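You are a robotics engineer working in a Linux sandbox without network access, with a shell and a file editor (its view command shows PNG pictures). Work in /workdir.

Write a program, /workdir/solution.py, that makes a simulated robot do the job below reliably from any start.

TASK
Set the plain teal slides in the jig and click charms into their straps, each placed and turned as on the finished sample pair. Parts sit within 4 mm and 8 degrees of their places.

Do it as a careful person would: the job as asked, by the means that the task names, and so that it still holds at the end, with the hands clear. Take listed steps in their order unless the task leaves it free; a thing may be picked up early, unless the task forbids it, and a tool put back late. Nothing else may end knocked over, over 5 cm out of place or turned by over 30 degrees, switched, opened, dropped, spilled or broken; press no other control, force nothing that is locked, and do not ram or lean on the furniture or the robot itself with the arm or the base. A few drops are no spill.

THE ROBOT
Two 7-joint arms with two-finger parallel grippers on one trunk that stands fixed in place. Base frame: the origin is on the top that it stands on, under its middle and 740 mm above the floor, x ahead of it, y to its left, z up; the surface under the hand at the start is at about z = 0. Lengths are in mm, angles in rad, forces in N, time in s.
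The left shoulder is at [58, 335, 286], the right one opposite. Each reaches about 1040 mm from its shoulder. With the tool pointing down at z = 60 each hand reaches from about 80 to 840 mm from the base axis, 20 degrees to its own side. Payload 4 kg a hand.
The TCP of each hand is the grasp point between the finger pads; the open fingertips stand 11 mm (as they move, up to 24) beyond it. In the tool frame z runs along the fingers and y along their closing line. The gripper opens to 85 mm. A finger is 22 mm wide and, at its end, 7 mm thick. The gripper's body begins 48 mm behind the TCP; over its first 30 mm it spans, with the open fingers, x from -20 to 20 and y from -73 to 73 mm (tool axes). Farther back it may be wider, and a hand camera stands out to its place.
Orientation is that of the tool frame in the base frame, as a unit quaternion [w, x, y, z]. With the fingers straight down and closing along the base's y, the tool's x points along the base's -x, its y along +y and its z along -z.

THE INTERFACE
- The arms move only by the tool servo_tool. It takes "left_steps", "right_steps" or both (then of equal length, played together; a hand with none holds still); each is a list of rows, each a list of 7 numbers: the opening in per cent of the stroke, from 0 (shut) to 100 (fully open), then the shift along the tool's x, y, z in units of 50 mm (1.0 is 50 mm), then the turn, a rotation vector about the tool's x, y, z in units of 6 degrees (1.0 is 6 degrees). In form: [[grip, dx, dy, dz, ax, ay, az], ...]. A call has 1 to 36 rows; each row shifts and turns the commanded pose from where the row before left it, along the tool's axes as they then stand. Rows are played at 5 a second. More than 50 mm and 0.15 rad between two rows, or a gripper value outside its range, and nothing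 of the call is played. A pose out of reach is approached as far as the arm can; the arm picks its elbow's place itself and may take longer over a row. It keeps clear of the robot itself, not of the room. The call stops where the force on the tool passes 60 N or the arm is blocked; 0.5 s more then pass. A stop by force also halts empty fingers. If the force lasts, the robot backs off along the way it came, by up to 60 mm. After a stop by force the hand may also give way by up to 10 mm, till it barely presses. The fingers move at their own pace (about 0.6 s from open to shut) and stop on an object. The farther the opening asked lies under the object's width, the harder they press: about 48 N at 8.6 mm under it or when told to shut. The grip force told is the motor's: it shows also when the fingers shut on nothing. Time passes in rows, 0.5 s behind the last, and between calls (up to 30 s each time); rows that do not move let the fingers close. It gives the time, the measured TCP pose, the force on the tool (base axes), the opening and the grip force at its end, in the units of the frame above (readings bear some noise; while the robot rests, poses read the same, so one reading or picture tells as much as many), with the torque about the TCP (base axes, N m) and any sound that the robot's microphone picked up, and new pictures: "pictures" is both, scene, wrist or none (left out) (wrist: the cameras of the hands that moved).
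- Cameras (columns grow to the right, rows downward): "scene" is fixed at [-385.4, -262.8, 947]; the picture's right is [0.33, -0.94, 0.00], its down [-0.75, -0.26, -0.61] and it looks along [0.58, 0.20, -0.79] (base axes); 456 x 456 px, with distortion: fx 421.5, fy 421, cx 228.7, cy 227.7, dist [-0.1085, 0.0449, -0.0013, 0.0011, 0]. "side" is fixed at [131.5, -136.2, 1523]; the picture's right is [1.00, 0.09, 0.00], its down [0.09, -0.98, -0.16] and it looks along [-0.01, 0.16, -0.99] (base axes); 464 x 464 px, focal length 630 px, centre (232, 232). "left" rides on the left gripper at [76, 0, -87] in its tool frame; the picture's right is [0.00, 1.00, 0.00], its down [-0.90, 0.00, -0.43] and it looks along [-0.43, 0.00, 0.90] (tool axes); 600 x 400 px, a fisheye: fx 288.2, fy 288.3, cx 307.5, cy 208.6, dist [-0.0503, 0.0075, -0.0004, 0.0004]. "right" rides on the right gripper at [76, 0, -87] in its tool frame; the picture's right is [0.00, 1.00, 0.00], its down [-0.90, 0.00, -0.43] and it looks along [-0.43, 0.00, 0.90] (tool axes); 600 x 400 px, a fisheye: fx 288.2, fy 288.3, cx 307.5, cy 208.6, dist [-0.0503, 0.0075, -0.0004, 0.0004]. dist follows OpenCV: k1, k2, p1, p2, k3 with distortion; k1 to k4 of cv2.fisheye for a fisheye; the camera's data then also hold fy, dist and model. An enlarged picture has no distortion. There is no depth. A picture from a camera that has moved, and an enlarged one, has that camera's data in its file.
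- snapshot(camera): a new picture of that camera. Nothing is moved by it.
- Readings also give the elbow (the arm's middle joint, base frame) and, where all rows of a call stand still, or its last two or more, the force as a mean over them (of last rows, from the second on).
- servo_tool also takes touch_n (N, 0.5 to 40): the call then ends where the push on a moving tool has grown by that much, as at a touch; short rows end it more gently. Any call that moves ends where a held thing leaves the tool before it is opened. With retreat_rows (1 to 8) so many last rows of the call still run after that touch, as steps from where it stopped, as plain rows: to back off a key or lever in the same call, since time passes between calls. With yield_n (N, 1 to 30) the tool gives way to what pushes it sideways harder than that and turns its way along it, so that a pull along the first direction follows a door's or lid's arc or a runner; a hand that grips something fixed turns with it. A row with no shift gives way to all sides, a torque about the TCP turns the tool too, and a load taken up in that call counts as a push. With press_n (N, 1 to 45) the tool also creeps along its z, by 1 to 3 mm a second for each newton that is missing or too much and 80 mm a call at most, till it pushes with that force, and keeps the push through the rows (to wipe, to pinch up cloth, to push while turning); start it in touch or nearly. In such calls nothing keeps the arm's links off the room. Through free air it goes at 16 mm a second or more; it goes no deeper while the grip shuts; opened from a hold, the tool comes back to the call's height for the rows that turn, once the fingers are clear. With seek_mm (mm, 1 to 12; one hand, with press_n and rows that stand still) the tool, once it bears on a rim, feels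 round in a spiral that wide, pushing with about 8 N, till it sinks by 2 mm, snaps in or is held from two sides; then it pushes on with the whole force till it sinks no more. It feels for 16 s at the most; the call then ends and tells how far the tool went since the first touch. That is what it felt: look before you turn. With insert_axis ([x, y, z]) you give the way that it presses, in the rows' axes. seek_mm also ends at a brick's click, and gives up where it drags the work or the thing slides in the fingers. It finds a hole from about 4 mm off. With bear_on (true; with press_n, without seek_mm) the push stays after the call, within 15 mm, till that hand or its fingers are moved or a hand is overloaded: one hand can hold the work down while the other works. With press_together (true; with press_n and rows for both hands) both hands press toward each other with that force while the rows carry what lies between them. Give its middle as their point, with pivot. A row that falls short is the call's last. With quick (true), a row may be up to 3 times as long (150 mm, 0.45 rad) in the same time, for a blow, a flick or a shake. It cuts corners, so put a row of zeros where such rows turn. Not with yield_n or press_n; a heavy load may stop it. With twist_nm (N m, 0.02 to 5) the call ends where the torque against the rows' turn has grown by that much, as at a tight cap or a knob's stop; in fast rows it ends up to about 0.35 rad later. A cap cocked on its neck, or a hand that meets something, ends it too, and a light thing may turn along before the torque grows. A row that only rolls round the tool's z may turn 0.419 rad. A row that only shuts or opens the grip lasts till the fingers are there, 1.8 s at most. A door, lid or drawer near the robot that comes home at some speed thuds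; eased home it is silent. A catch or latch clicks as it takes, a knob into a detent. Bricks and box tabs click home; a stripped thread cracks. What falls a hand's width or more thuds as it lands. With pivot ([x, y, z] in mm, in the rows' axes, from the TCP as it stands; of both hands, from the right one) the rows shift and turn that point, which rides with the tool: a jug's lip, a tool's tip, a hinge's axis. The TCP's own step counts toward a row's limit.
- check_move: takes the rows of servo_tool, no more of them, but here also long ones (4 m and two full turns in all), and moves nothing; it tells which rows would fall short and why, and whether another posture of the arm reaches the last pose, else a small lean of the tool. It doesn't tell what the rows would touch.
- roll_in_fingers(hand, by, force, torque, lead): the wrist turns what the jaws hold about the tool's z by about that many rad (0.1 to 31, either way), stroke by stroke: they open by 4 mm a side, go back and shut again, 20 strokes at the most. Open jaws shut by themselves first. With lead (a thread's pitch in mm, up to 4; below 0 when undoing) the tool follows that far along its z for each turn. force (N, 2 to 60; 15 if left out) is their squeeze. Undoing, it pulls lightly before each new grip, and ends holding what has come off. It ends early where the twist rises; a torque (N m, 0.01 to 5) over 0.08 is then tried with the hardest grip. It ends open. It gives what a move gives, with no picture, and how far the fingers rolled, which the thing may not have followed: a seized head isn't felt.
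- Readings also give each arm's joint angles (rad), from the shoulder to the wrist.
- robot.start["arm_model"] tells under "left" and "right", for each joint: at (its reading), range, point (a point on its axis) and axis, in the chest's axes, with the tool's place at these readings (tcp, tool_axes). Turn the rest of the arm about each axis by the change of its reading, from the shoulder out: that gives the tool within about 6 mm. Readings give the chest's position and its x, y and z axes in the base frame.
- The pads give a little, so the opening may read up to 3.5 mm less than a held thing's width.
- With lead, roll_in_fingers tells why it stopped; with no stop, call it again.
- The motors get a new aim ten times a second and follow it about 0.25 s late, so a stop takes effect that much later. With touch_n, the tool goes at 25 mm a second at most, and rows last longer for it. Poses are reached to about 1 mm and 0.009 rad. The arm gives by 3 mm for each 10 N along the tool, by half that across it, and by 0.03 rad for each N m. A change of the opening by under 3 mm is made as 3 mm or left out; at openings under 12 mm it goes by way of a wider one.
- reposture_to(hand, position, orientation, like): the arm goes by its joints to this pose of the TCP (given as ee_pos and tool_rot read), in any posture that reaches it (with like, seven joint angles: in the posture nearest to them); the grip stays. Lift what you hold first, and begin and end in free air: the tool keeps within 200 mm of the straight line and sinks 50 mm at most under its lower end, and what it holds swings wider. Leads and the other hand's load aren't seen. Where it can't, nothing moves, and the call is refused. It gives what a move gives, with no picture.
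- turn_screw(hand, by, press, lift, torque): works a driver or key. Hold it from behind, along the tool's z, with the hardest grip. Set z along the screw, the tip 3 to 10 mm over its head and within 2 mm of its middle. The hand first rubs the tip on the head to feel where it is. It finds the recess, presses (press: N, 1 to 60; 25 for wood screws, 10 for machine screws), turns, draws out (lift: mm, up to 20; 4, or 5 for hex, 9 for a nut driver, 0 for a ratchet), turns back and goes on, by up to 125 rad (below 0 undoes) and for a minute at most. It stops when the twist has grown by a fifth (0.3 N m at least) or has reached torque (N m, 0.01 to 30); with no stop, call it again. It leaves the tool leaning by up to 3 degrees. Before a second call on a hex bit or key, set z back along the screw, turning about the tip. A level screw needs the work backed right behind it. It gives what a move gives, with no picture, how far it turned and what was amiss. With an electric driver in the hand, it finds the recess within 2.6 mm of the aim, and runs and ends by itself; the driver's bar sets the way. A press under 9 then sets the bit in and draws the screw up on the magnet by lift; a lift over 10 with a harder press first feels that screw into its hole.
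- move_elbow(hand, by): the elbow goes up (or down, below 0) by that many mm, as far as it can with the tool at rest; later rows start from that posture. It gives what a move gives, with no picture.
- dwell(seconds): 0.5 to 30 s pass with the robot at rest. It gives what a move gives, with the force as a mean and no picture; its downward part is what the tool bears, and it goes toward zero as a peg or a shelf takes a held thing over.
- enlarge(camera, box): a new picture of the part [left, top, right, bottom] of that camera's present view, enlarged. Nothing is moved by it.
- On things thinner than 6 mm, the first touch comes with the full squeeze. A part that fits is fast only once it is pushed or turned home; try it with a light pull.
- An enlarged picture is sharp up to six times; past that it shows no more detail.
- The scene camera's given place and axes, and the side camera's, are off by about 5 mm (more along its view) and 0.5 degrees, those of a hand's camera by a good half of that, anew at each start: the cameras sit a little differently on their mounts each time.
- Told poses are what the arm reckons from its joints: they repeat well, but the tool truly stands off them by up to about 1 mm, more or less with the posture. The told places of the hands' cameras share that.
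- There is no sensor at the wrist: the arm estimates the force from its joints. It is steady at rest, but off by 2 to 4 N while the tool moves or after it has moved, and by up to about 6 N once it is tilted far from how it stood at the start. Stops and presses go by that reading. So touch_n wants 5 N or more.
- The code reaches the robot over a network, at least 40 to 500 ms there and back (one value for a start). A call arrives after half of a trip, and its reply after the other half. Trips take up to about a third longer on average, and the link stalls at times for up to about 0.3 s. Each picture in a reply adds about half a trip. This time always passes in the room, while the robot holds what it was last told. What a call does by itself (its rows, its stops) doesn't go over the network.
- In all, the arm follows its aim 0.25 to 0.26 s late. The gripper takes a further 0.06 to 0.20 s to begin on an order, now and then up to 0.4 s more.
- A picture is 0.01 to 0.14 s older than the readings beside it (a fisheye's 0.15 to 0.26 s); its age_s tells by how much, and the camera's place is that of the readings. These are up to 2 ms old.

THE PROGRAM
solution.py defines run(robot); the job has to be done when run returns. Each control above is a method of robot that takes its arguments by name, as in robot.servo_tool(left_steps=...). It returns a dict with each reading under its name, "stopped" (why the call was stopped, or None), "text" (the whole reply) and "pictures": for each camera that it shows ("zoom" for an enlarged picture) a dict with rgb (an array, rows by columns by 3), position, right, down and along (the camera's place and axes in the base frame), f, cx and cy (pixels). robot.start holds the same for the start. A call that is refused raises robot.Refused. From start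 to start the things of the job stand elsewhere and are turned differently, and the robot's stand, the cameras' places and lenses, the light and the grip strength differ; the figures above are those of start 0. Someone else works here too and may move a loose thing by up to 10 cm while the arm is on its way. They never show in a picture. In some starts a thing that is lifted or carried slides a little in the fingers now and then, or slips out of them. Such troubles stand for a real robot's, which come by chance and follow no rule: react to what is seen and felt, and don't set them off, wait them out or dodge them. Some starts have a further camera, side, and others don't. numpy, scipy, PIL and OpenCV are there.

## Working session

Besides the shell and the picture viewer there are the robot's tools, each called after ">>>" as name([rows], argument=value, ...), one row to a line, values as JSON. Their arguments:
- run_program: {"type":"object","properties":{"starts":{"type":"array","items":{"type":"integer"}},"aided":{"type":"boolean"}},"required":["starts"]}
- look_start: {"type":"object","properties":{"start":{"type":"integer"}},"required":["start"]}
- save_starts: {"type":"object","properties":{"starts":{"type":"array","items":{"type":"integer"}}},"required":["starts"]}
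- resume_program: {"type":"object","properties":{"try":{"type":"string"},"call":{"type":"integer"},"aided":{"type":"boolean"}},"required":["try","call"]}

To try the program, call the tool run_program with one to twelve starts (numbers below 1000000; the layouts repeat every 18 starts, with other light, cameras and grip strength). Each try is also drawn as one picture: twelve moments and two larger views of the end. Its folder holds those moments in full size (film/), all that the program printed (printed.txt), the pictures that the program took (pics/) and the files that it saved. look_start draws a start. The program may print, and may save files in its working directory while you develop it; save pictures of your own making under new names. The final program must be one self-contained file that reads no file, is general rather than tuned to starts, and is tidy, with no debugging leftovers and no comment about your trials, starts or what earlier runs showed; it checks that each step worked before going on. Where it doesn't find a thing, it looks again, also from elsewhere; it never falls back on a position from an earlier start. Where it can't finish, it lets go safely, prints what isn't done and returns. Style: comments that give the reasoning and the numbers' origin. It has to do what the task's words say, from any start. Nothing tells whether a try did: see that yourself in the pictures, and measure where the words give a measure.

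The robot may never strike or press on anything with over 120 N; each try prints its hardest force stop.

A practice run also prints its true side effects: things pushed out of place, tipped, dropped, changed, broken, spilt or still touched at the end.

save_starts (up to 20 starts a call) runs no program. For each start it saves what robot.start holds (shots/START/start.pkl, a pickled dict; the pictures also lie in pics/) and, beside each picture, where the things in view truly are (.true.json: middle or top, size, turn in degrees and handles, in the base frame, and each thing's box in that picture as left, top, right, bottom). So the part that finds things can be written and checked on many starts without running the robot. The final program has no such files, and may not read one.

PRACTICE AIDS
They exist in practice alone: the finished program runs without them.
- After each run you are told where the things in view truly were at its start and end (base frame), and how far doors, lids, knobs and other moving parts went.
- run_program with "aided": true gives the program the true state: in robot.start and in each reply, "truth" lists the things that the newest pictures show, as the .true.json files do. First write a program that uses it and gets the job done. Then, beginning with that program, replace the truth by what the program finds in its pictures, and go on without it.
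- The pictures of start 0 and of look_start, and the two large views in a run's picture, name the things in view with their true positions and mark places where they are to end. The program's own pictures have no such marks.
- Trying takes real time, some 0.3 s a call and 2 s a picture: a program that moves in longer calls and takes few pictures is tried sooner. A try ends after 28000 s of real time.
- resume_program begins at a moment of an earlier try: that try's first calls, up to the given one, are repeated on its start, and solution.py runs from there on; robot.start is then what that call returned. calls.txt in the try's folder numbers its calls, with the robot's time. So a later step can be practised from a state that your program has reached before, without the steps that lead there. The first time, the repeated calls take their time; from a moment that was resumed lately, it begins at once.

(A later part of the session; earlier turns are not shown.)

```bash
cd /workdir && cat dev/p8_job.py dev/d_dev.py
```

```text
# ---------------------------------------------------------------------------------------------
# The job
# ---------------------------------------------------------------------------------------------

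class Socket:
    """A hole in a plain slide, with the charm that the sample has there."""

    def __init__(self, job, side, shape, place):
        self.job, self.side, self.shape, self.clicked = job, side, shape, None
        self.places = place @ flat_pose(0, 0, 0, np.arange(shape.symmetry) * 2 * np.pi / shape.symmetry)
        self.name = f"the {shape.name} charm on the {Slide.FEET[side].lower()} slide"

    @property
    def slide(self):
        return self.job.slides[self.side]

    @property
    def goals(self):
        return self.slide.pose @ self.places

    def offset(self, charm):
        """How far a charm is from its place here, in mm and in degrees."""
        off = inv(self.goals) @ charm.pose
        return norm(pos(off[0])), deg(norm(rotvec(rot(off))).min())


class Job:
    ATTEMPTS = 6
    PROUD = 1.2     # a peg drops into the strap until the head is this far above it

    def __init__(self, robot):
        self.link, self.room = Link(robot), Room()
        self.hands = [Hand(self.link, self.room, name) for name in ("left", "right")]
        self.survey, self.planner = Survey(self.room, self.hands), Planner(self.room, self.hands)
        self.jig = self.rack = None
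        self.slides, self.samples, self.seated = {}, {}, set()      # by side
        self.charms, self.sockets = [], []
        self.subject = None     # the thing that is being handled
        self.last_seen = None   # where a thing was that has to be looked for again

    # ---- knowing where things are

    def look_round(self):
        survey = self.survey
        for hand in self.hands:
            hand.park()
        for hand in self.hands:
            hand.calibrate()
        ahead = np.array([330.0, 0, 0])
        survey.scan(ahead, 400, 480)
        self.jig = survey.find("jig", survey.jig_at, ahead)
        middle = pos(self.jig.pose)
        while len(self.slides) + len(self.samples) < 4:
            self.find_slide(middle)
        with suppress(Trouble):     # the job can be done without these two
            self.rack = survey.find("rack", survey.rack_at, middle)
        with suppress(Trouble):
            survey.find("sign", survey.sign_at, pos(self.samples[-1].pose))
        for side, sample in self.samples.items():
            self.sockets += [Socket(self, side, *item) for item in survey.read_sample(sample)]
            self.room.add(Solid(sample.pose, (-118, -69, 0), (118, 69, MAT)))
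        # Wide shapes go in first, while the fingers have room on the strap.
        self.sockets.sort(key=lambda socket: list(SHAPES).index(socket.shape.name))
        for shape in SHAPES.values():
            with suppress(Trouble):
                self.find_charms(shape, middle)
        if self.rack:
            for hole in carry(self.rack.pose, Rack.HOLES[self.rack.taken]):
                if self.room.distance(hole[None] + MIDDLE, (self.rack,)) > 0:
                    self.room.add(Rod(hole, hole + (HEAD + 1) * EZ, 15))    # a charm for other work

    def find_slide(self, near):
        slide = self.survey.find("slide", self.survey.slide_at, near)
        (self.samples if slide.finished else self.slides)[slide.side] = slide
        note("slide", slide.side, slide.finished, pos(slide.pose), deg(yaw_of(slide.pose)))

    def find_charms(self, shape, near):
        """Finds as many of a shape as the sample asks for."""
        while sum(c.shape is shape for c in self.charms) < sum(s.shape is shape for s in self.sockets):
            self.charms.append(self.survey.find(shape.name, lambda point, _: self.survey.charm_at(shape, point), near))

    def forget(self, thing):
        """A thing that slipped, toppled or was moved has to be found anew."""
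        self.last_seen, self.subject = pos(thing.pose) * (1, 1, 0), None
        self.room.solids.remove(thing)
        if thing in self.charms:
            self.charms.remove(thing)
        else:
            del self.slides[thing.side]

    def look_again(self):
        """Looks round where the lost thing was, farther than the 100 mm that it may have been moved."""
        near = pos(self.jig.pose) if self.last_seen is None else self.last_seen
        self.survey.start_afresh()
        with suppress(Trouble):
            self.survey.scan(near, 170, 380)
        return near

    def refit(self, hand, thing, centre, radius, doubt, reaches=(3, 2, 1.2, 0.7, 0.6)):
        """Corrects a thing's pose by a picture from where the hand is; False if it isn't there."""
        view = hand.look(centre, radius)

        def edges(_, pose):
            e = thing.edges(view, pose)
            points = carry(pose, e[:, :3])
            sight = points[:, None] + unit(view.eye - points)[:, None] * np.arange(1.5, 80, 2.5)[:, None]
            return e[view.shows(points) & (self.room.distance(sight, (thing,), 5.0).min(1) > 0.4)]

        if len(edges(view, thing.pose)) < 20:     # hidden: what was known has to do
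            note("refit", thing, "hidden")
            return True
        pose, share = fit_pose(edges, [view], thing.pose, reaches, doubt)
        # One picture tells distance poorly, to about 1.5 mm: trust only what goes beyond that.
        ray = unit(centre - view.eye)
        pose = moved(pose, -ray * np.clip(0.7 * ray @ (pos(pose) - pos(thing.pose)), -1.5, 1.5))
        note("refit", thing, pos(pose) - pos(thing.pose), deg(rotvec(rot(pose) @ rot(thing.pose).T)), round(share, 2), len(edges(view, pose)))
        keep(view, edges(view, pose), pose)
        if share < 0.35:
            return False
        thing.pose = pose
        if hand.load is thing:
            hand.grasp = inv(hand.pose) @ pose
        return True

    def confirm(self, hand, thing):
        """Makes sure that a charm or a slide is where it is thought to be, and how exactly."""
        if thing in self.charms:
            there = self.refit(hand, thing, carry(thing.pose, MIDDLE[None])[0], 24, (2, 0.3))
        else:
            there = self.refit(hand, thing, carry(thing.pose, HOLES).mean(0), 50, (4, 0.05), (6, 4, 2.5, 1.5, 1))
        if not there:
            raise Trouble(f"the {thing.name} is not where it was")

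    # ---- handling

    def take(self, hold, thing, squeeze=0.0):
        hand, self.subject = hold.hand, thing
        note("take", thing, hand.name, round(hold.score, 2), "lean", deg(np.arccos(-0.99999 * (thing.pose @ hold.pose)[2, 2])).round(), "width", round(hold.width, 1))
        self.survey.make_way(hand)
        hand.set_opening(hold.width + SPARE)
        hand.travel(thing.pose @ hold.pose @ shift(0, 0, -STANDOFF))
        self.confirm(hand, thing)
        goal = thing.pose @ hold.pose
        hand.go_straight(goal @ shift(0, 0, -16))
        if (short := hand.feel_to(goal)) > 2.5:
            raise Trouble(f"the fingers met something {short:.1f} mm short of the {thing.name}")
        hand.set_opening(squeeze)
        note("shut", short, hand.gap)
        if not hold.width - hold.give < hand.gap < hold.width + 3.5:
            raise Trouble(f"the fingers shut to {hand.gap:.1f} mm on the {thing.name}")
        hand.load, hand.grasp, hand.width = thing, inv(hand.pose) @ thing.pose, hold.width

    def pick_up(self, hold, thing, squeeze=0.0):
        self.take(hold, thing, squeeze)
        hold.hand.go_straight(moved(hold.hand.pose, 28 * EZ), step=10)

    def release(self, hand):
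        hand.let_go(hand.width + SPARE)
        hand.go_straight(hand.pose @ shift(0, 0, -STANDOFF), step=12)

    def seat(self, side):
        """Sets a slide in its pocket.  It is taken by the strap's two edges, which leaves the
        fingers clear of the rim and of the other slide."""
        while side not in self.slides:
            self.find_slide(self.look_again())
        slide, pocket = self.slides[side], self.jig.pocket(side)
        leans = from_rotvec(rad(grid(np.arange(-35, 36, 7), (0, -8, 8), [0])))
        grips = pose_of(leans[:, None] @ turn(EZ, rad([90, -90])) @ DOWN,
                        (np.mean(STRAP_ENDS), 0, STRAP_TOP - 2)).reshape(-1, 4, 4)
        for places in ((slide.pose, pocket), (slide.pose,)):
            if holds := self.planner.feasible([Hold(0, None, grip, STROKE - SPARE, 30, places) for grip in grips], slide):
                break
        else:
            raise Trouble(f"no hand reaches the {slide.name}")
        hand = holds[0].hand
        self.pick_up(holds[0], slide, squeeze=54)     # the foam gives: this presses with about 6 N
        if len(places) == 1:
            raise Trouble(f"the {slide.name} has to be set down for the other hand")
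        hand.travel(moved(pocket, 28 * EZ) @ inv(hand.grasp))
        slide.squash = hand.gap / np.ptp(STRAP_ENDS)
        self.confirm(hand, slide)
        slide.squash = 1.0
        goal = pocket @ inv(hand.grasp)
        hand.go_straight(moved(goal, 9 * EZ), step=10)
        note("seat short", hand.feel_to(moved(goal, -3 * EZ)))
        self.release(hand)
        self.confirm(hand, slide)
        views = self.survey.look_at_strap(slide)
        slide.pose, share = fit_pose(lambda *_: slide.strap, views, slide.pose, (4, 2.5, 1.5, 1, 0.6), (5, 0.05))
        strap = carry(slide.pose, HOLES).mean(0)
        note("seated", strap - carry(pocket, HOLES).mean(0), deg(rotvec(rot(inv(pocket) @ slide.pose))), round(share, 2))
        slide.pose = flat_pose(*strap, yaw_of(slide.pose)) @ shift(*-HOLES.mean(0))
        self.subject = None
        # On the pocket's rim the slide would stand 5 mm too high.
        off = carry(slide.pose, slide.skin) - carry(pocket, slide.skin)
        if share < 0.5 or norm(off[:, :2]).max() > 3.3 or off[0, 2] > 2.5:
            raise Trouble(f"the {slide.name} is not down in its pocket")
        self.seated.add(side)
        self.survey.bases.append(slide)

    def insert(self, hand, base, goal):
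        """Stands the held charm in a hole of a strap or of the rack."""
        charm, place = hand.load, inv(base.pose) @ goal
        hand.travel(moved(goal, 32 * EZ) @ inv(hand.grasp))
        self.confirm(hand, charm)
        if not self.refit(hand, base, pos(goal), 52, (1.5, 0.005)):
            raise Trouble("the hole is not where it was")
        tool = base.pose @ place @ inv(hand.grasp)
        hand.go_straight(moved(tool, 12 * EZ), step=10)
        short = hand.feel_to(tool)
        note("insert short", short, hand.read("force"))
        if short > PEG - 3:
            raise Trouble(f"the {charm.name} missed its hole")
        self.release(hand)
        charm.pose = moved(base.pose @ place, EZ * self.PROUD * (base is not self.rack))
        self.confirm(hand, charm)
        self.subject = None

    def rack_places(self):
        """Upright poses in the rack's roomiest holes."""
        if not self.rack:
            return []
        holes = carry(self.rack.pose, Rack.HOLES)
        room = self.room.distance(holes + 30 * EZ, (self.rack, *self.hands), 90.0)
        free = self.room.distance(holes + MIDDLE, (self.rack, *self.hands)) > 20
        best = [i for i in np.argsort(-room) if free[i]][:3]
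        return list(pose_of(turn(EZ, np.arange(8) * np.pi / 4)[:, None], holes[best]).reshape(-1, 4, 4))

    def set_down(self, hand):
        """Lays what a hand holds on a free part of the table, in the reach of both arms."""
        thing = hand.load
        skin = carry(thing.pose, thing.skin) - pos(thing.pose)
        spots = grid(np.arange(140, 600, 30), np.arange(-600, 601, 30), [0.0])
        room = self.room.distance(spots, (thing, *self.hands), 200.0) - norm(skin[:, :2]).max()
        cost = norm(spots - pos(thing.pose)) / 400 + norm(spots - (330, 0, 0)) / 300 - np.minimum(room, 75) / 20
        for i in np.argsort(np.where(room > 20, cost, np.inf))[:12]:
            poses = pose_of(turn(EZ, np.arange(8) * np.pi / 4) @ rot(thing.pose), spots[i] - skin[:, 2].min() * EZ)
            tools = moved(poses @ inv(hand.grasp), 20 * EZ)
            q, slack = hand.postures(tools)
            good = (slack > 0.1) & (hand.clearance(tools) > 12)
            if good.any():
                with suppress(Trouble):
                    hand.travel(tools[good][np.argmin(np.abs(q[good] - hand.q).sum(1))])
                    break
        hand.feel_to(moved(hand.pose, -EZ * (carry(thing.pose, thing.skin)[:, 2].min() + 1)))
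        self.release(hand)
        self.forget(thing)

    def hand_over(self, charm, give, take, meeting):
        self.pick_up(give, charm)
        give.hand.travel(meeting @ inv(give.hand.grasp))
        self.take(take, charm)
        self.release(give.hand)
        give.hand.park()

    def bring(self, socket, charms):
        """Takes one of these charms to the socket, or else a step nearer to it."""
        planner, shape = self.planner, socket.shape
        targets = [(socket.slide, socket.goals), (self.rack, self.rack_places())]

        def best(options):
            return max(options, key=lambda option: option[0].score, default=None)

        for base, goals in targets:
            loose = [c for c in charms if base is not self.rack or not self.in_rack(c)]
            if option := best((hold, c) for c in loose for hold in planner.holds(c, head_grips(shape, 45), [c.pose], goals)[:1]):
                hold, charm = option
                note("plan: direct to", base)
                self.pick_up(hold, charm)
                return self.insert(hold.hand, base, hold.places[1])
        for (base, goals), charm in product(targets, charms):
            if plan := planner.handover(charm, goals):
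                note("plan: handover to", base)
                self.hand_over(charm, *plan)
                return self.insert(plan[1].hand, base, plan[1].places[0])
        if option := best((hold, c) for c in charms for hold in planner.holds(c, pinches(c), [c.pose])[:1]):
            note("plan: relocate")
            self.pick_up(*option)
            return self.set_down(option[0].hand)
        self.survey.scan(pos(charms[0].pose), 240, 450)     # bare table beside it may give the hand more room
        raise Trouble(f"the fingers find no room round the {shape.name} charm")

    def in_rack(self, charm):
        return charm.pose[2, 2] > 0.95 and norm(carry(self.rack.pose, Rack.HOLES) - pos(charm.pose)).min() < 4

    def press(self, charm):
        """Pushes a charm home with shut fingertips, by steps, until it snaps."""
        level = pose_of(p=carry(charm.pose, (HEAD + EMBLEM) * EZ[None])[0])
        tools = pose_of(turn(EZ, np.arange(12) * np.pi / 6) @ DOWN, fingertip(0) * EZ)
        holds = self.planner.feasible([Hold(0, None, tool, 0, 0, [moved(level, 3 * EZ)]) for tool in tools], charm)
        if not holds:
            raise Trouble(f"no hand can press the {charm.name}")
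        hold = max(holds, key=lambda hold: hold.score - min(1, hold.hand.error(level @ hold.pose) / 200))
        hand, touch, snaps, self.subject = hold.hand, level @ hold.pose, self.link.snaps, charm
        self.survey.make_way(hand)
        hand.set_opening(0)
        hand.travel(moved(touch, 12 * EZ))
        hand.feel_to(moved(touch, -3 * EZ))
        for force in (20, 28, 36, 45):      # push fits take 5 to 45 N
            if self.link.snaps == snaps:
                hand.play(hand.aim[None], rest=5, press_n=force)
                note("press", force, (pos(hand.pose) - pos(touch)).round(1), hand.read("force"), self.link.snaps - snaps)
        # The aim has crept on below the tool, so part of the way back only takes up the slack.
        hand.play(straight(hand.aim, moved(hand.aim, 50 * EZ), 10), rest=1)
        if self.link.snaps == snaps:
            raise Trouble(f"the {charm.name} did not click")
        charm.pose, self.subject = moved(charm.pose, -self.PROUD * EZ), None

    def fill(self, socket):
        for _ in range(12):
            free = [c for c in self.charms if c.shape is socket.shape and not any(c is s.clicked for s in self.sockets)]
            if self.last_seen is not None or not free:
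                near, self.last_seen = self.look_again(), None
                with suppress(Missing) if free else nullcontext():
                    self.find_charms(socket.shape, near)
                continue
            near = [c for c in free if socket.offset(c)[0] < 20]
            if near:
                distance, angle = socket.offset(near[0])
                note("offset", round(distance, 1), round(angle, 1))
                if distance < 3.5 and angle < 5:
                    self.press(near[0])
                    socket.clicked = near[0]
                    return
            self.bring(socket, near or free)
        raise Trouble(f"{socket.name} won't sit right")

    def recover(self):
        """After a mishap: nothing stays in the hands, and nothing is taken for known."""
        for hand in self.hands:
            with suppress(Trouble):
                if hand.load and hand.gap > 2:
                    self.set_down(hand)
            with suppress(Trouble):
                if not hand.parked and hand.clearance(hand.pose[None])[0] < 15:
                    hand.let_go(hand.gap + SPARE)
                    hand.go_straight(hand.pose @ shift(0, 0, -45))
            hand.load = None
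        if self.subject:
            self.forget(self.subject)

    def persist(self, step, *arguments):
        for attempt in range(self.ATTEMPTS):
            self.planner.whim = 0.6 * attempt
            try:
                return step(*arguments)
            except Trouble as trouble:
                print(f"Setback: {trouble}.")
                self.recover()
                if isinstance(trouble, Missing):
                    return

    def check(self, side):
        """Looks at a finished slide; returns what is wrong with it."""
        slide, faults = self.slides[side], []
        views = self.survey.look_at_strap(slide)
        for socket in self.sockets:
            if socket.side == side and socket.clicked:
                charm = socket.clicked
                charm.pose, share = fit_pose(charm.edges, views, charm.pose, (2.5, 1.5, 1, 0.6))
                distance, angle = socket.offset(charm)
                note("check", charm, round(distance, 1), round(angle, 1), round(share, 2))
                if share < 0.4 or distance > 4 or angle > 8:
                    faults.append(f"{socket.name} is not as on the sample")
        return faults

    def work(self):
        """Does what can be done, and returns what is left."""
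        self.look_round()
        # The nearer slide goes first, so that the other one need not be carried over it.
        for side in sorted(self.slides, key=lambda side: norm(pos(self.slides[side].pose) - pos(self.jig.pose))):
            self.persist(self.seat, side)
        self.last_seen = None
        for socket in self.sockets:
            if socket.side in self.seated:
                note("=====", socket.name)
                self.persist(self.fill, socket)
        return ([f"the {foot.lower()} slide is not in the jig" for side, foot in Slide.FEET.items() if side not in self.seated]
                + [f"{socket.name} is not clicked in" for socket in self.sockets if not socket.clicked]
                + [fault for side in self.seated for fault in self.check(side)])


def run(robot):
    job = Job(robot)
    try:
        left = job.work()
    except Trouble as trouble:
        left = [f"the job was broken off, as {trouble}"]
    job.recover()
    for hand in job.hands:
        with suppress(Trouble):
            hand.park()
    print("Not done: " + "; ".join(left) + "." if left else "Both slides are finished.")


# ---- dev only
import pickle, time, traceback, os
np.set_printoptions(precision=1, suppress=True, linewidth=200)
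LIMIT = 1700
DEV = dict(link=None, n=0, calls=0, t0=time.time(), views=[])
def note(*a):
    print('%4d %5.0f' % (DEV['calls'], DEV['link'].state['clock'] if DEV['link'] else 0), *[getattr(x, 'name', type(x).__name__) if isinstance(x, Solid) else x for x in [round(float(y), 2) if isinstance(y, float) else y for y in a]], flush=True)
def keep(view, e, pose):
    DEV['views'].append(dict(call=DEV['calls'], rgb=cv2.imencode('.jpg', np.clip(view.rgb, 0, 255).astype(np.uint8), [1, 93])[1], f=view.f, c=view.centre, cam=view.pose, e=e, pose=pose))
_call = Link.call
def call(self, control, **k):
    DEV['link'] = self; DEV['calls'] += 1
    if self.state['clock'] > LIMIT: raise RuntimeError('dev time limit')
    r = _call(self, control, **k)
    h = [l for l in r['text'].split('\n') if 'heard' in l]
    if r.get('stopped') and 'as was asked' not in str(r['stopped']) or h: note('  >', control, r.get('stopped'), h)
    return r
Link.call = call
_look = Hand.look
def look(self, point, radius):
    v = _look(self, point, radius); keep(v, None, point); return v
Hand.look = look
_inspect = Hand.inspect
def inspect(self, point, radius, distance, others=()):
    try: v = _inspect(self, point, radius, distance, others)
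    except Trouble as t: note('inspect failed', self.name, point, round(radius), t); raise
    if radius > 60: note('inspect', self.name, point, round(radius))
    return v
Hand.inspect = inspect
_search_flat = search_flat
def search_flat(edges, view, centre, z):
    f = _search_flat(edges, view, centre, z); note('flat', pos(f[0][0]), deg(yaw_of(f[0][0])).round(1), [round(float(s), 2) for _, s in f]); return f
_run = run
def run(robot):
    try: _run(robot)
    except Exception: traceback.print_exc(); print(traceback.format_exc())
    finally:
        note('real', round(time.time() - DEV['t0']), 'cpu', round(time.process_time()))
        pickle.dump(DEV['views'], open('views.pkl', 'wb'))
```

```bash
cd /workdir && cat dev/sim.py; cat dev/sims.sh; cat /tmp/pairs.py; cat dev/rv.py; cat dev/ed.py; cat dev/h.py
```

```text
"""python dev/sim.py layout [seed] [slip]: the job's planning against a kinematic stand-in, with the truth for vision."""
import sys,pickle,time,os,traceback
os.environ['OMP_NUM_THREADS']=os.environ['OPENBLAS_NUM_THREADS']='1'
for p in 'p1_geom p2_parts p3_vision p4_motion p5_things p6_survey p7_plan p8_job'.split():
    exec(compile(open(f'/workdir/dev/{p}.py').read(),f'/workdir/dev/{p}.py','exec'))
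from scipy.spatial import ConvexHull
np.set_printoptions(precision=2,suppress=True,linewidth=200)
TRUTH=pickle.load(open('/workdir/data/truth.pkl','rb'))
QUIET=False
def note(*a):
    if not QUIET: print('%4d %5.0f'%(SIM.calls,SIM.clock),*[getattr(x,'name',type(x).__name__) if isinstance(x,Solid) else x for x in [round(float(y),2) if isinstance(y,float) else y for y in a]],flush=True)
def keep(*a): pass
@lru_cache(None)
def rests(name):
    sh=SHAPES[name]; P=np.vstack([sh.skin]+[at_height(sh.rim,z) for z in(0,HEAD)]); h=ConvexHull(P); com=np.r_[sh.rim.mean(0),3.9]; out=[]
    for eq,tri in zip(h.equations,h.simplices):
        n=eq[:3]; foot=com-n*(n@com+eq[3]); A=np.vstack([P[tri].T,np.ones(3)]); w=np.linalg.lstsq(A,np.r_[foot,1],rcond=None)[0]
        if w.min()>-0.02 and not any(n@m>0.995 for m,_ in out): out.append((n,-eq[3]))
    return out
def rest_pose(name,xy,rng,tilt=None,yaw=None,mid=None):
    R_=rests(name); sh=SHAPES[name]; opts=[]
    for n,d in R_:
        R=turn(np.cross(n,-EZ)+1e-9*EX,np.arccos(np.clip(-n[2],-1,1)))
        c=rng.random()*(60 if tilt is None else 1)+(d*4 if tilt is None else abs(deg(np.arccos(np.clip(R[2,2],-1,1)))-tilt)+3*abs(d+R[2,2]*0.85-mid))
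        opts.append((c,R,d))
    _,R,d=min(opts,key=lambda o:o[0])
    a=rng.uniform(0,6.28) if yaw is None or np.hypot(R[0,0],R[1,0])<0.3 else rad(yaw)-np.arctan2(R[1,0],R[0,0])
    return pose_of(turn(EZ,a)@R,(*xy,d))
class Sim:
    class Refused(Exception): pass
    def __init__(s,k,seed=0,slip=0):
        s.start=pickle.load(open(f'/workdir/shots/{k}/start.pkl','rb')); s.rng=np.random.default_rng(seed); s.slip=slip; st=s.start
        chest=pose_of(Rotation.from_matrix(np.transpose(st["chest axes"])).as_matrix(),st["chest position"])
        s.arm={h:Arm(st['arm_model'][h],chest) for h in('left','right')}
        for h in s.arm: s.arm[h].low,s.arm[h].high=np.transpose(st['arm_model'][h]['range'])
        pass; s.q={h:np.array(st[f'{h}_joint angles']) for h in s.arm}
        s.aim={h:s.tool(h) for h in s.arm}; s.gap={h:85. for h in s.arm}; s.width={h:0 for h in s.arm}; s.clock=0; s.calls=0; s.t={}
        T=TRUTH[k]; by=lambda w:[t for t in T if w in t['name']]
        J=(np.array(by('charm rack')[0]['centre'])-(5,-205,7)) if by('charm rack') else np.array(by('finished left')[0]['centre'])-(265,53,38) if by('finished left') else np.array(by('sample sign')[0]['centre'])-(274,-220,46)
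        s.J=J; P=pose_of(p=J); s.things={'jig':[Jig(P)],'rack':[Rack(P@shift(5,-205,0))],'sign':[Sign(P@flat_pose(274,-220,0,np.pi/2))],'slide':[]}
        s.things['rack'][0].taken=norm(Rack.HOLES[:,None,:2]-[(50,25),(100,-25)]).min(1)<1
        for side,w in((1,'left'),(-1,'right')):
            t=by(f'plain teal {w}')[0]; a=Slide(flat_pose(*t['centre'][:2],0,rad(t['yaw']+90)),side); a.finished=False
            b=Slide(P@shift(265,53*side,0),side); b.finished=True; s.things['slide']+=[a,b]
        for n in SHAPES:
            s.things[n]=[]
            for t in by(n):
                for i in range(200):
                    p=rest_pose(n,t['centre'][:2],s.rng,t['tilt'] if i<100 else None,t['yaw'] if seed==0 and i==0 else None,t['centre'][2])
                    if t['tilt']<8 and t['centre'][2]>12: p=moved(p,EZ*(14-p[2,3]))
                    if t['tilt']<8 or min(b.distance_to(carry(p,SHAPES[n].skin)).min() for b in(s.things['jig'][0],s.things['rack'][0]))>-1.5: break
                s.things[n].append(Charm(SHAPES[n],p))
        s.start.update(s.reply())
    def tool(s,h): return s.arm[h].forward(s.q[h][None])[0][0]
    def reply(s,text='',stopped=None):
        s.calls+=1; r=dict(text=text,stopped=stopped,clock=s.clock)
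        if s.clock>4000: raise RuntimeError('time')
        for h in s.arm:
            T=s.tool(h); r.update({f'{h}_ee_pos':pos(T),f'{h}_tool_rot':np.roll(Rotation.from_matrix(rot(T)).as_quat(),1),f'{h}_joint angles':s.q[h].copy(),f'{h}_finger_gap':s.gap[h],f'{h}_force':np.zeros(3)})
        return r
    def spend(s,what,t): s.clock+=t; s.t[what]=s.t.get(what,0)+t
    def snapshot(s,camera): return dict(pictures=pickle.load(open('/workdir/shots/%d/start.pkl'%K,'rb'))['pictures'],text='')
    def check_move(s,**k): s.spend('check',.3); return s.reply()
    def servo_tool(s,touch_n=None,press_n=None,**k):
        (h,rows),=[(n[:-6],np.array(v)) for n,v in k.items() if n.endswith('_steps')]; a=s.arm[h]; s.spend('servo',.8)
        assert len(rows)<=36 and norm(rows[:,1:4]).max()<=1.0001 and rad(6)*norm(rows[:,4:]).max()<=0.1501,rows
        hand=next(x for x in JOB.hands if x.name==h)
        for r in rows:
            s.aim[h]=s.aim[h]@pose_of(from_rotvec(rad(6)*r[4:]),50*r[1:4]); q=s.q[h]
            for _ in range(3): q=np.clip(a.settle(q[None],s.aim[h][None],2)[0][0],a.low,a.high)
            s.spend('servo',max(.2,np.abs(q-s.q[h]).max()/1.0)); s.q[h]=q
            if r[0]*.85>s.width[h]+1: s.width[h]=0
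            s.gap[h]=max(r[0]*.85,s.width[h])
            if hand.load and s.width[h] and norm(r[1:4])>.3 and s.rng.random()<s.slip:
                hand.load.drop=pos(s.aim[h]).copy(); s.width[h]=0; s.gap[h]=r[0]*.85; s.aim[h]=s.tool(h); note('SLIP')
                return s.reply(stopped='the held thing left the tool')
        if norm(pos(s.tool(h))-pos(s.aim[h]))>3: s.aim[h]=s.tool(h); note('SIM: fell short',h,s.q[h])
        return s.reply('heard: snap' if press_n and press_n>25 else '')
    def move_elbow(s,hand,by):
        a,q,T=s.arm[hand],s.q[hand],s.tool(hand)[None]; z=lambda q:a.joints(q[None])[0,1,2]; z0=z(q)
        for _ in range(300):
            _,ax,pt=a.forward(q[None]); Jm=np.concatenate([np.cross(ax,pos(T)[:,None]-pt)/300,ax],2)[0]; n=np.linalg.svd(Jm.T)[2][-1]*.03
            c=[a.settle((q+sg*n)[None],T,2)[0][0] for sg in(1,-1)]; c=max(c,key=lambda c:z(c)*np.sign(by))
            if (z(c)-z(q))*np.sign(by)<0.01 or abs(z(c)-z0)>abs(by) or np.minimum(c-a.low,a.high-c).min()<0.02: break
            q=c
        s.spend('elbow',1+np.abs(q-s.q[hand]).max()/.4); s.q[hand]=q; return s.reply()
    def reposture_to(s,hand,position,orientation,like):
        T=pose_of(Rotation.from_quat(np.roll(orientation,-1)).as_matrix(),position); q=s.arm[hand].settle(np.array([like]),T[None],8)[0][0]
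        s.spend('reposture',1+np.abs(q-s.q[hand]).max()/.33); s.q[hand]=q; s.aim[hand]=T; return s.reply()
# ---- truth for vision
class Blind:
    def __init__(s,eye,point,radius): s.eye,s.point,s.radius=eye,point,radius
    def hsv(s,P):
        ok=(norm(P-s.point)<s.radius)&~((P[...,1]<SIM.J[1]-440)&(P[...,0]>SIM.J[0]-130)); return 0*ok,0*ok,1.*ok
Hand.look=lambda self,point,radius:(SIM.spend('look',.4),Blind(pos(self.pose@self.mount),point,radius))[1]
Hand.calibrate=lambda self:True
def _find(self,name,confirm,near):
    c=[t for t in SIM.things[name] if t not in self.room.solids]
    if not c: raise Missing(name)
    t=min(c,key=lambda t:norm(pos(t.pose)-near))
    if name in SHAPES: self.look(pos(t.pose),32,225,2)
    else:
        r=max(140,norm(np.array(CUES[name].size))/2+25); self.look(pos(t.pose),r,2.2*r,1+(name=='sign'))
    if name in('jig','rack'): self.bases.append(t)
    return self.room.add(t)
Survey.find=_find
def _read(self,sample):
    self.look_at_strap(sample); names={1:'flower fish heart star',-1:'fish heart star flower'}[sample.side].split()
    for n,h in zip(names,HOLES): self.room.add(Charm(SHAPES[n],sample.pose@flat_pose(*(h+MAT*EZ),-np.pi/2)))
    return [(SHAPES[n],flat_pose(*h,-np.pi/2)) for n,h in zip(names,HOLES)]
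Survey.read_sample=_read
Job.refit=lambda self,hand,*a,**k:(SIM.spend('look',.4),True)[1]
def fit_pose(edges,views,pose,*a,**k): return pose,1.0
_take=Job.take
def take(self,hold,thing,*a,**k):
    so=hold.hand.set_opening
    def set_opening(o):
        if o<hold.width-1: SIM.width[hold.hand.name]=hold.width if thing in self.charms else 55.5
        so(o)
    hold.hand.set_opening=set_opening
    try: return _take(self,hold,thing,*a,**k)
    finally: del hold.hand.set_opening
Job.take=take
_forget=Job.forget
def forget(self,thing):
    held=thing in self.charms; _forget(self,thing); T=thing.pose
    if held and (hasattr(thing,'drop') or T[2,3]<40):
        for i in range(100):
            p=rest_pose(thing.shape.name,T[:2,3]+SIM.rng.normal(size=2)*(3+i/2+10*hasattr(thing,'drop')),SIM.rng); sk=carry(p,thing.skin)
            if self.room.distance(sk,self.hands).min()>0: break
            if hasattr(thing,'drop') and self.room.distance(sk,(*self.hands,self.rack)).min()>0 and self.rack.distance_to(sk).max()<0.1: p=moved(p,14*EZ); break
        thing.pose=p
    elif not held and T[2,3]>12: thing.pose=flat_pose(*T[:2,3],0,yaw_of(T))
    thing.__dict__.pop('drop',0)
Job.forget=forget
_init=Job.__init__
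def init(self,robot):
    global JOB; JOB=self; _init(self,robot)
Job.__init__=init
_leg=Hand.leg
def leg(self,goal):
    r=_leg(self,goal)
    if r is None:
        posture=self.arm.posture(goal[None],self.q[4]/2)[0][0]
        SIM.fails=getattr(SIM,'fails',0)+1
        print('NOWAY',self.name,'q',self.q,'to',posture,pos(self.aim).round(),pos(goal).round(),'clear',self.clearance(np.array([self.aim,goal])),self.arm_clearance(np.array([self.q,posture])))
        for path in islice(self.routes(goal,posture),8):
            qs=self.arm.follow(self.q,path); n=len(self.foresee(path)); why='limit'
            if n<len(qs)-1:
                b=self.arm.links(qs[n+1][None])[0]; d=[((s.distance_to(b[:,:3],200.)-b[:,3]).min().round(),type(s).__name__,pos(s.pose).round()) for s in self.room.solids if s not in(self,*self.stand,self.load)]
                why=min(d,key=lambda x:x[0]),self.arm_clearance(qs[n+1][None])
            print('    ',n,len(path),round(pos(path)[:,2].max()),qs[n],why)
        if SIM.fails>int(os.environ.get('MAXFAIL',12)): raise RuntimeError('too many')
    return r
Hand.leg=leg
_travel=Hand.travel
def travel(self,goal):
    try: return _travel(self,goal)
    except Trouble as t:
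        if "can't reach" in str(t): q,sl=self.arm.posture(goal[None]); print('SIM unreachable',self.name,pos(goal),goal[:3,2],q[0],sl,self.arm_clearance(q),[h.parked for h in JOB.hands])
        raise
Hand.travel=travel
def play(k,seed=0,slip=0):
    global SIM,K; K=k; SIM=Sim(k,seed,slip); t=time.process_time()
    try: run(SIM)
    except Exception: traceback.print_exc(file=sys.stdout)
    print(f'#### layout {k} seed {seed}: clock {SIM.clock:.0f} calls {SIM.calls} cpu {time.process_time()-t:.0f}',{a:round(b) for a,b in SIM.t.items()},flush=True)
if __name__=='__main__':
    play(int(sys.argv[1]),int(sys.argv[2]) if len(sys.argv)>2 else 0,float(sys.argv[3]) if len(sys.argv)>3 else 0)
#!/bin/bash
# dev/sims.sh tag seed slip layouts...
t=$1; s=$2; p=$3; shift 3; mkdir -p /tmp/sim
echo "$@" | tr ' ' '\n' | xargs -P 2 -I{} sh -c "python /workdir/dev/sim.py {} $s $p > /tmp/sim/${t}_{}.txt 2>&1"
for k in "$@"; do grep -h "NOWAY\|Setback\|SIM\|Not done\|Error\|####\|relocate" /tmp/sim/${t}_$k.txt | cut -c1-220 | uniq -c | sed 's/^ *1 //'; done
exec(open('/workdir/dev/h.py').read()); exec(open('/workdir/dev/rv.py').read())
import re
out={}
for s in map(int,sys.argv[1:]):
    vs=run_views(f'runs/019_start{s}'); calls=sorted(vs)
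    for l in open(f'runs/019_start{s}/printed.txt'):
        m=re.match(r'\s*(\d+)\s+\d+ charm (\w+) \[(.*?)\] ([\d.]+) \[(.*?)\] \[(.*?)\]',l)
        if not m: continue
        c=int(m[1]); sh=SHAPES[m[2]]; p=np.array(m[5].split(),float); n=np.array(m[6].split(),float); share=float(m[4])
        if share<0.38: continue
        i=calls.index(c); pair=[vs[calls[i-1]],vs[c]]
        fits=search_charm(sh,pair,p+n*4.5); pose,sh2=max(fits,key=lambda f:f[1])
        one=[]
        for v in pair:
            best=max((fit_pose(sh.edges,[v],moved(pose,rot(v.pose)@(a,b,0)),(2,1.2,0.8,0.6),(20,0.3)) for a,b in grid((-2,0,2),(-2,0,2))),key=lambda f:f[1])
            one.append(best)
        mids=[carry(f[0],MIDDLE[None])[0] for f in one]
        P=meeting_point(pair,[v.pixel(q) for v,q in zip(pair,mids)])
        miss=sum(norm(np.cross(P-v.eye,unit(q-v.eye))) for v,q in zip(pair,mids))
        print(s,c,m[2],share,round(sh2,2),'single',[round(f[1],2) for f in one],'P',P,'miss %.1f'%miss,'range err',[round(float(norm(q-v.eye)-norm(P-v.eye)),1) for v,q in zip(pair,mids)],'eyes',pair[0].eye.round(),pair[1].eye.round(),flush=True)
def run_views(path):
    out={}
    for v in pickle.load(open(path+'/views.pkl','rb')):
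        w=View.__new__(View); w.rgb=cv2.imdecode(v['rgb'],1).astype(np.float32); w.f,w.centre,w.pose=v['f'],v['c'],v['cam']; out[v['call']]=w
    return out
def sub(path,old,new,count=1):
    path='/workdir/dev/'+path; s=open(path).read(); assert old in s,(path,old[:60]); open(path,'w').write(s.replace(old,new,count))
def cut(path,a,b,new):
    path='/workdir/dev/'+path; s=open(path).read(); i=s.index(a); j=len(s) if b is None else s.index(b,i); open(path,'w').write(s[:i]+new+s[j:])
exec(open('/workdir/dev/p1_geom.py').read()); exec(open('/workdir/dev/dbg.py').read()); lib('p2_parts','p3_vision','p4_motion')
def logs(pat='*'):
    for f in sorted(glob.glob(f'/workdir/data/log_{pat}.pkl')): yield f.split('log_')[-1][:-4],pickle.load(open(f,'rb'))
def V(v): return View(v['pic'],v['pose'])
def groups(d,word='charm'):
    g={}
    for v in d['views']:
        if word in v['tag']: g.setdefault((v['tag'].split()[0],tuple(v['p']),v['hand']),[]).append(v)
    return g
def flat(view,T,xr,yr,res):
    X=grid(np.arange(yr[1],yr[0],-res),np.arange(xr[0],xr[1],res))[:,::-1].reshape(-1,len(np.arange(xr[0],xr[1],res)),2)
    P=np.dstack([X,np.zeros(X.shape[:2])])@rot(T).T+pos(T)
    return view.colours(P),view.shows(P)
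def gridded(im,xr,yr,res,step=10):
    im=np.ascontiguousarray(np.clip(im,0,255).astype(np.uint8)[:,:,::-1])
    for a in range(-500,500,step):
        x=int(round((a-xr[0])/res)); y=int(round((yr[1]-a)/res))
        if 0<=x<im.shape[1]: im[::4,x]=(255,0,255); cv2.putText(im,str(a),(x+2,12),0,.35,(0,0,255))
        if 0<=y<im.shape[0]: im[y,::4]=(255,0,255); cv2.putText(im,str(a),(2,y-2),0,.35,(0,0,255))
    return im
```

```bash
cd /workdir && cat dev/x12.py; ls runs
```

```text
def run(robot):
    st = dict(robot.start)
    def now():
        return pose_of(Rotation.from_quat(np.roll(st["left_tool_rot"], -1)).as_matrix(), st["left_ee_pos"])
    def go(G, g=0, step=40, **k):
        T = now()
        off = inv(T) @ G
        n = max(1, int(np.ceil(max(norm(pos(off)) / step, norm(rotvec(rot(off))) / 0.125))))
        s = np.arange(n + 1)[:, None] / n
        P = pose_of(from_rotvec(s * rotvec(rot(G) @ rot(T).T)) @ rot(T), pos(T) + s * (pos(G) - pos(T)))
        steps = inv(P[:-1]) @ P[1:]
        rows = np.column_stack([np.full(n, g), pos(steps) / 50, deg(rotvec(rot(steps))) / 6]).tolist()
        r = robot.servo_tool(left_steps=rows + [[g] + [0] * 6], **k)
        st.update(r)
        return r
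    def tell(tag):
        r = robot.snapshot(camera="side")
        print(tag, [t for t in r["truth"] if "plain teal left" in str(t)], flush=True)
    R = rot(now())
    R = turn(EZ, np.round(yaw_of(now()) / (np.pi / 2)) * np.pi / 2 - np.pi) @ np.diag([-1.0, 1, -1])
    go(moved(now(), 130 * EZ), 15)
    tell("before")
    at = np.array([310.0 - 45, 99.5, 38])
    for d, sq in (((2, 2), 44), ((-4, 0), 44), ((0, -4), 50), ((4, 0), 50), ((-2, 2), 40)):
        d = np.r_[d, 0]
        go(pose_of(R, at + 110 * EZ), 100)
        r = go(pose_of(R, at), 100, step=15, touch_n=8)
        print("down", r["left_ee_pos"], r["stopped"])
        for k in range(2):
            r = robot.servo_tool(left_steps=[[sq / 0.85] + [0] * 6] * 4); st.update(r)
            print("shut", r["left_ee_pos"], r["left_finger_gap"], r["left_gripper_force"], r["left_force"], r["stopped"])
        r = go(moved(now(), d), sq / 0.85, step=2)
        print("moved", r["left_ee_pos"], r["left_finger_gap"], r["left_gripper_force"], r["left_force"], r["stopped"])
        r = robot.servo_tool(left_steps=[[100] + [0] * 6] * 4); st.update(r)
        at = at + d
        go(pose_of(R, at + 110 * EZ), 100)
        go(pose_of(R, (200, -150, 200)), 100)
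        tell(str(at + (45, 0, 0)))
002_start1
003_start0
004_start0
005_start0
006_start13
006_start2
007_start1
007_start10
007_start12
007_start14
007_start15
007_start17
007_start7
007_start9
008_start0
009_start0
010_start0
011_start0
012_start0
013_start0
014_start0
015_start0
016_start0
016_start11
016_start3
016_start7
017_start0
018_start0
018_start1
018_start2
019_start0
019_start12
019_start14
019_start2
019_start5
019_start7
020_start0
021_start0
022_start0
023_start0
024_start0
025_start14
026_start0
```

```bash
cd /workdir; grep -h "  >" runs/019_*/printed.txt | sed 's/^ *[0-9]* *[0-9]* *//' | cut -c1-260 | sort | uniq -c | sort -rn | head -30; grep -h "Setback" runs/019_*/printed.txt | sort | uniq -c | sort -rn
```

```text
     46 > servo_tool None ['heard: snap']
      2 > servo_tool stopped in row 4 (right hand): the held thing left the tool; the commanded pose is now the measured one []
      1 > servo_tool stopped in row 9 (right hand): the held thing left the tool; the commanded pose is now the measured one []
      1 > servo_tool stopped in row 7 (right hand): the held thing left the tool; the commanded pose is now the measured one []
      1 > servo_tool stopped in row 4 (right hand): the held thing left the tool; the commanded pose is now the measured one ['heard: thud']
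      1 > servo_tool stopped in row 34 (left hand): the held thing left the tool; the commanded pose is now the measured one []
      1 > servo_tool stopped in row 2 (left hand): the held thing left the tool; the commanded pose is now the measured one []
      1 > servo_tool stopped in row 19 (left hand): the held thing left the tool; the commanded pose is now the measured one []
      1 > servo_tool stopped in row 15 (left hand): the held thing left the tool; the commanded pose is now the measured one []
      1 > servo_tool stopped in row 12 (right hand): the held thing left the tool; the commanded pose is now the measured one ['heard: thud']
      7 Setback: something slipped out of the right hand.
      6 Setback: the fingers find no room round the heart charm.
      3 Setback: something slipped out of the left hand.
      2 Setback: the star charm missed its hole.
      2 Setback: the right hand fell short (None).
      2 Setback: the right hand can't reach a pose.
      2 Setback: the left hand fell short (None).
      2 Setback: the left hand can't reach a pose.
      2 Setback: the heart charm missed its hole.
      2 Setback: the flower charm is not where it was.
      2 Setback: the fish charm missed its hole.
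      1 Setback: the left slide is not down in its pocket.
      1 Setback: the hole is not where it was.
      1 Setback: the fingers shut to 0.0 mm on the flower charm.
      1 Setback: the fingers shut to 0.0 mm on the fish charm.
      1 Setback: the fingers met something 7.4 mm short of the fish charm.
```

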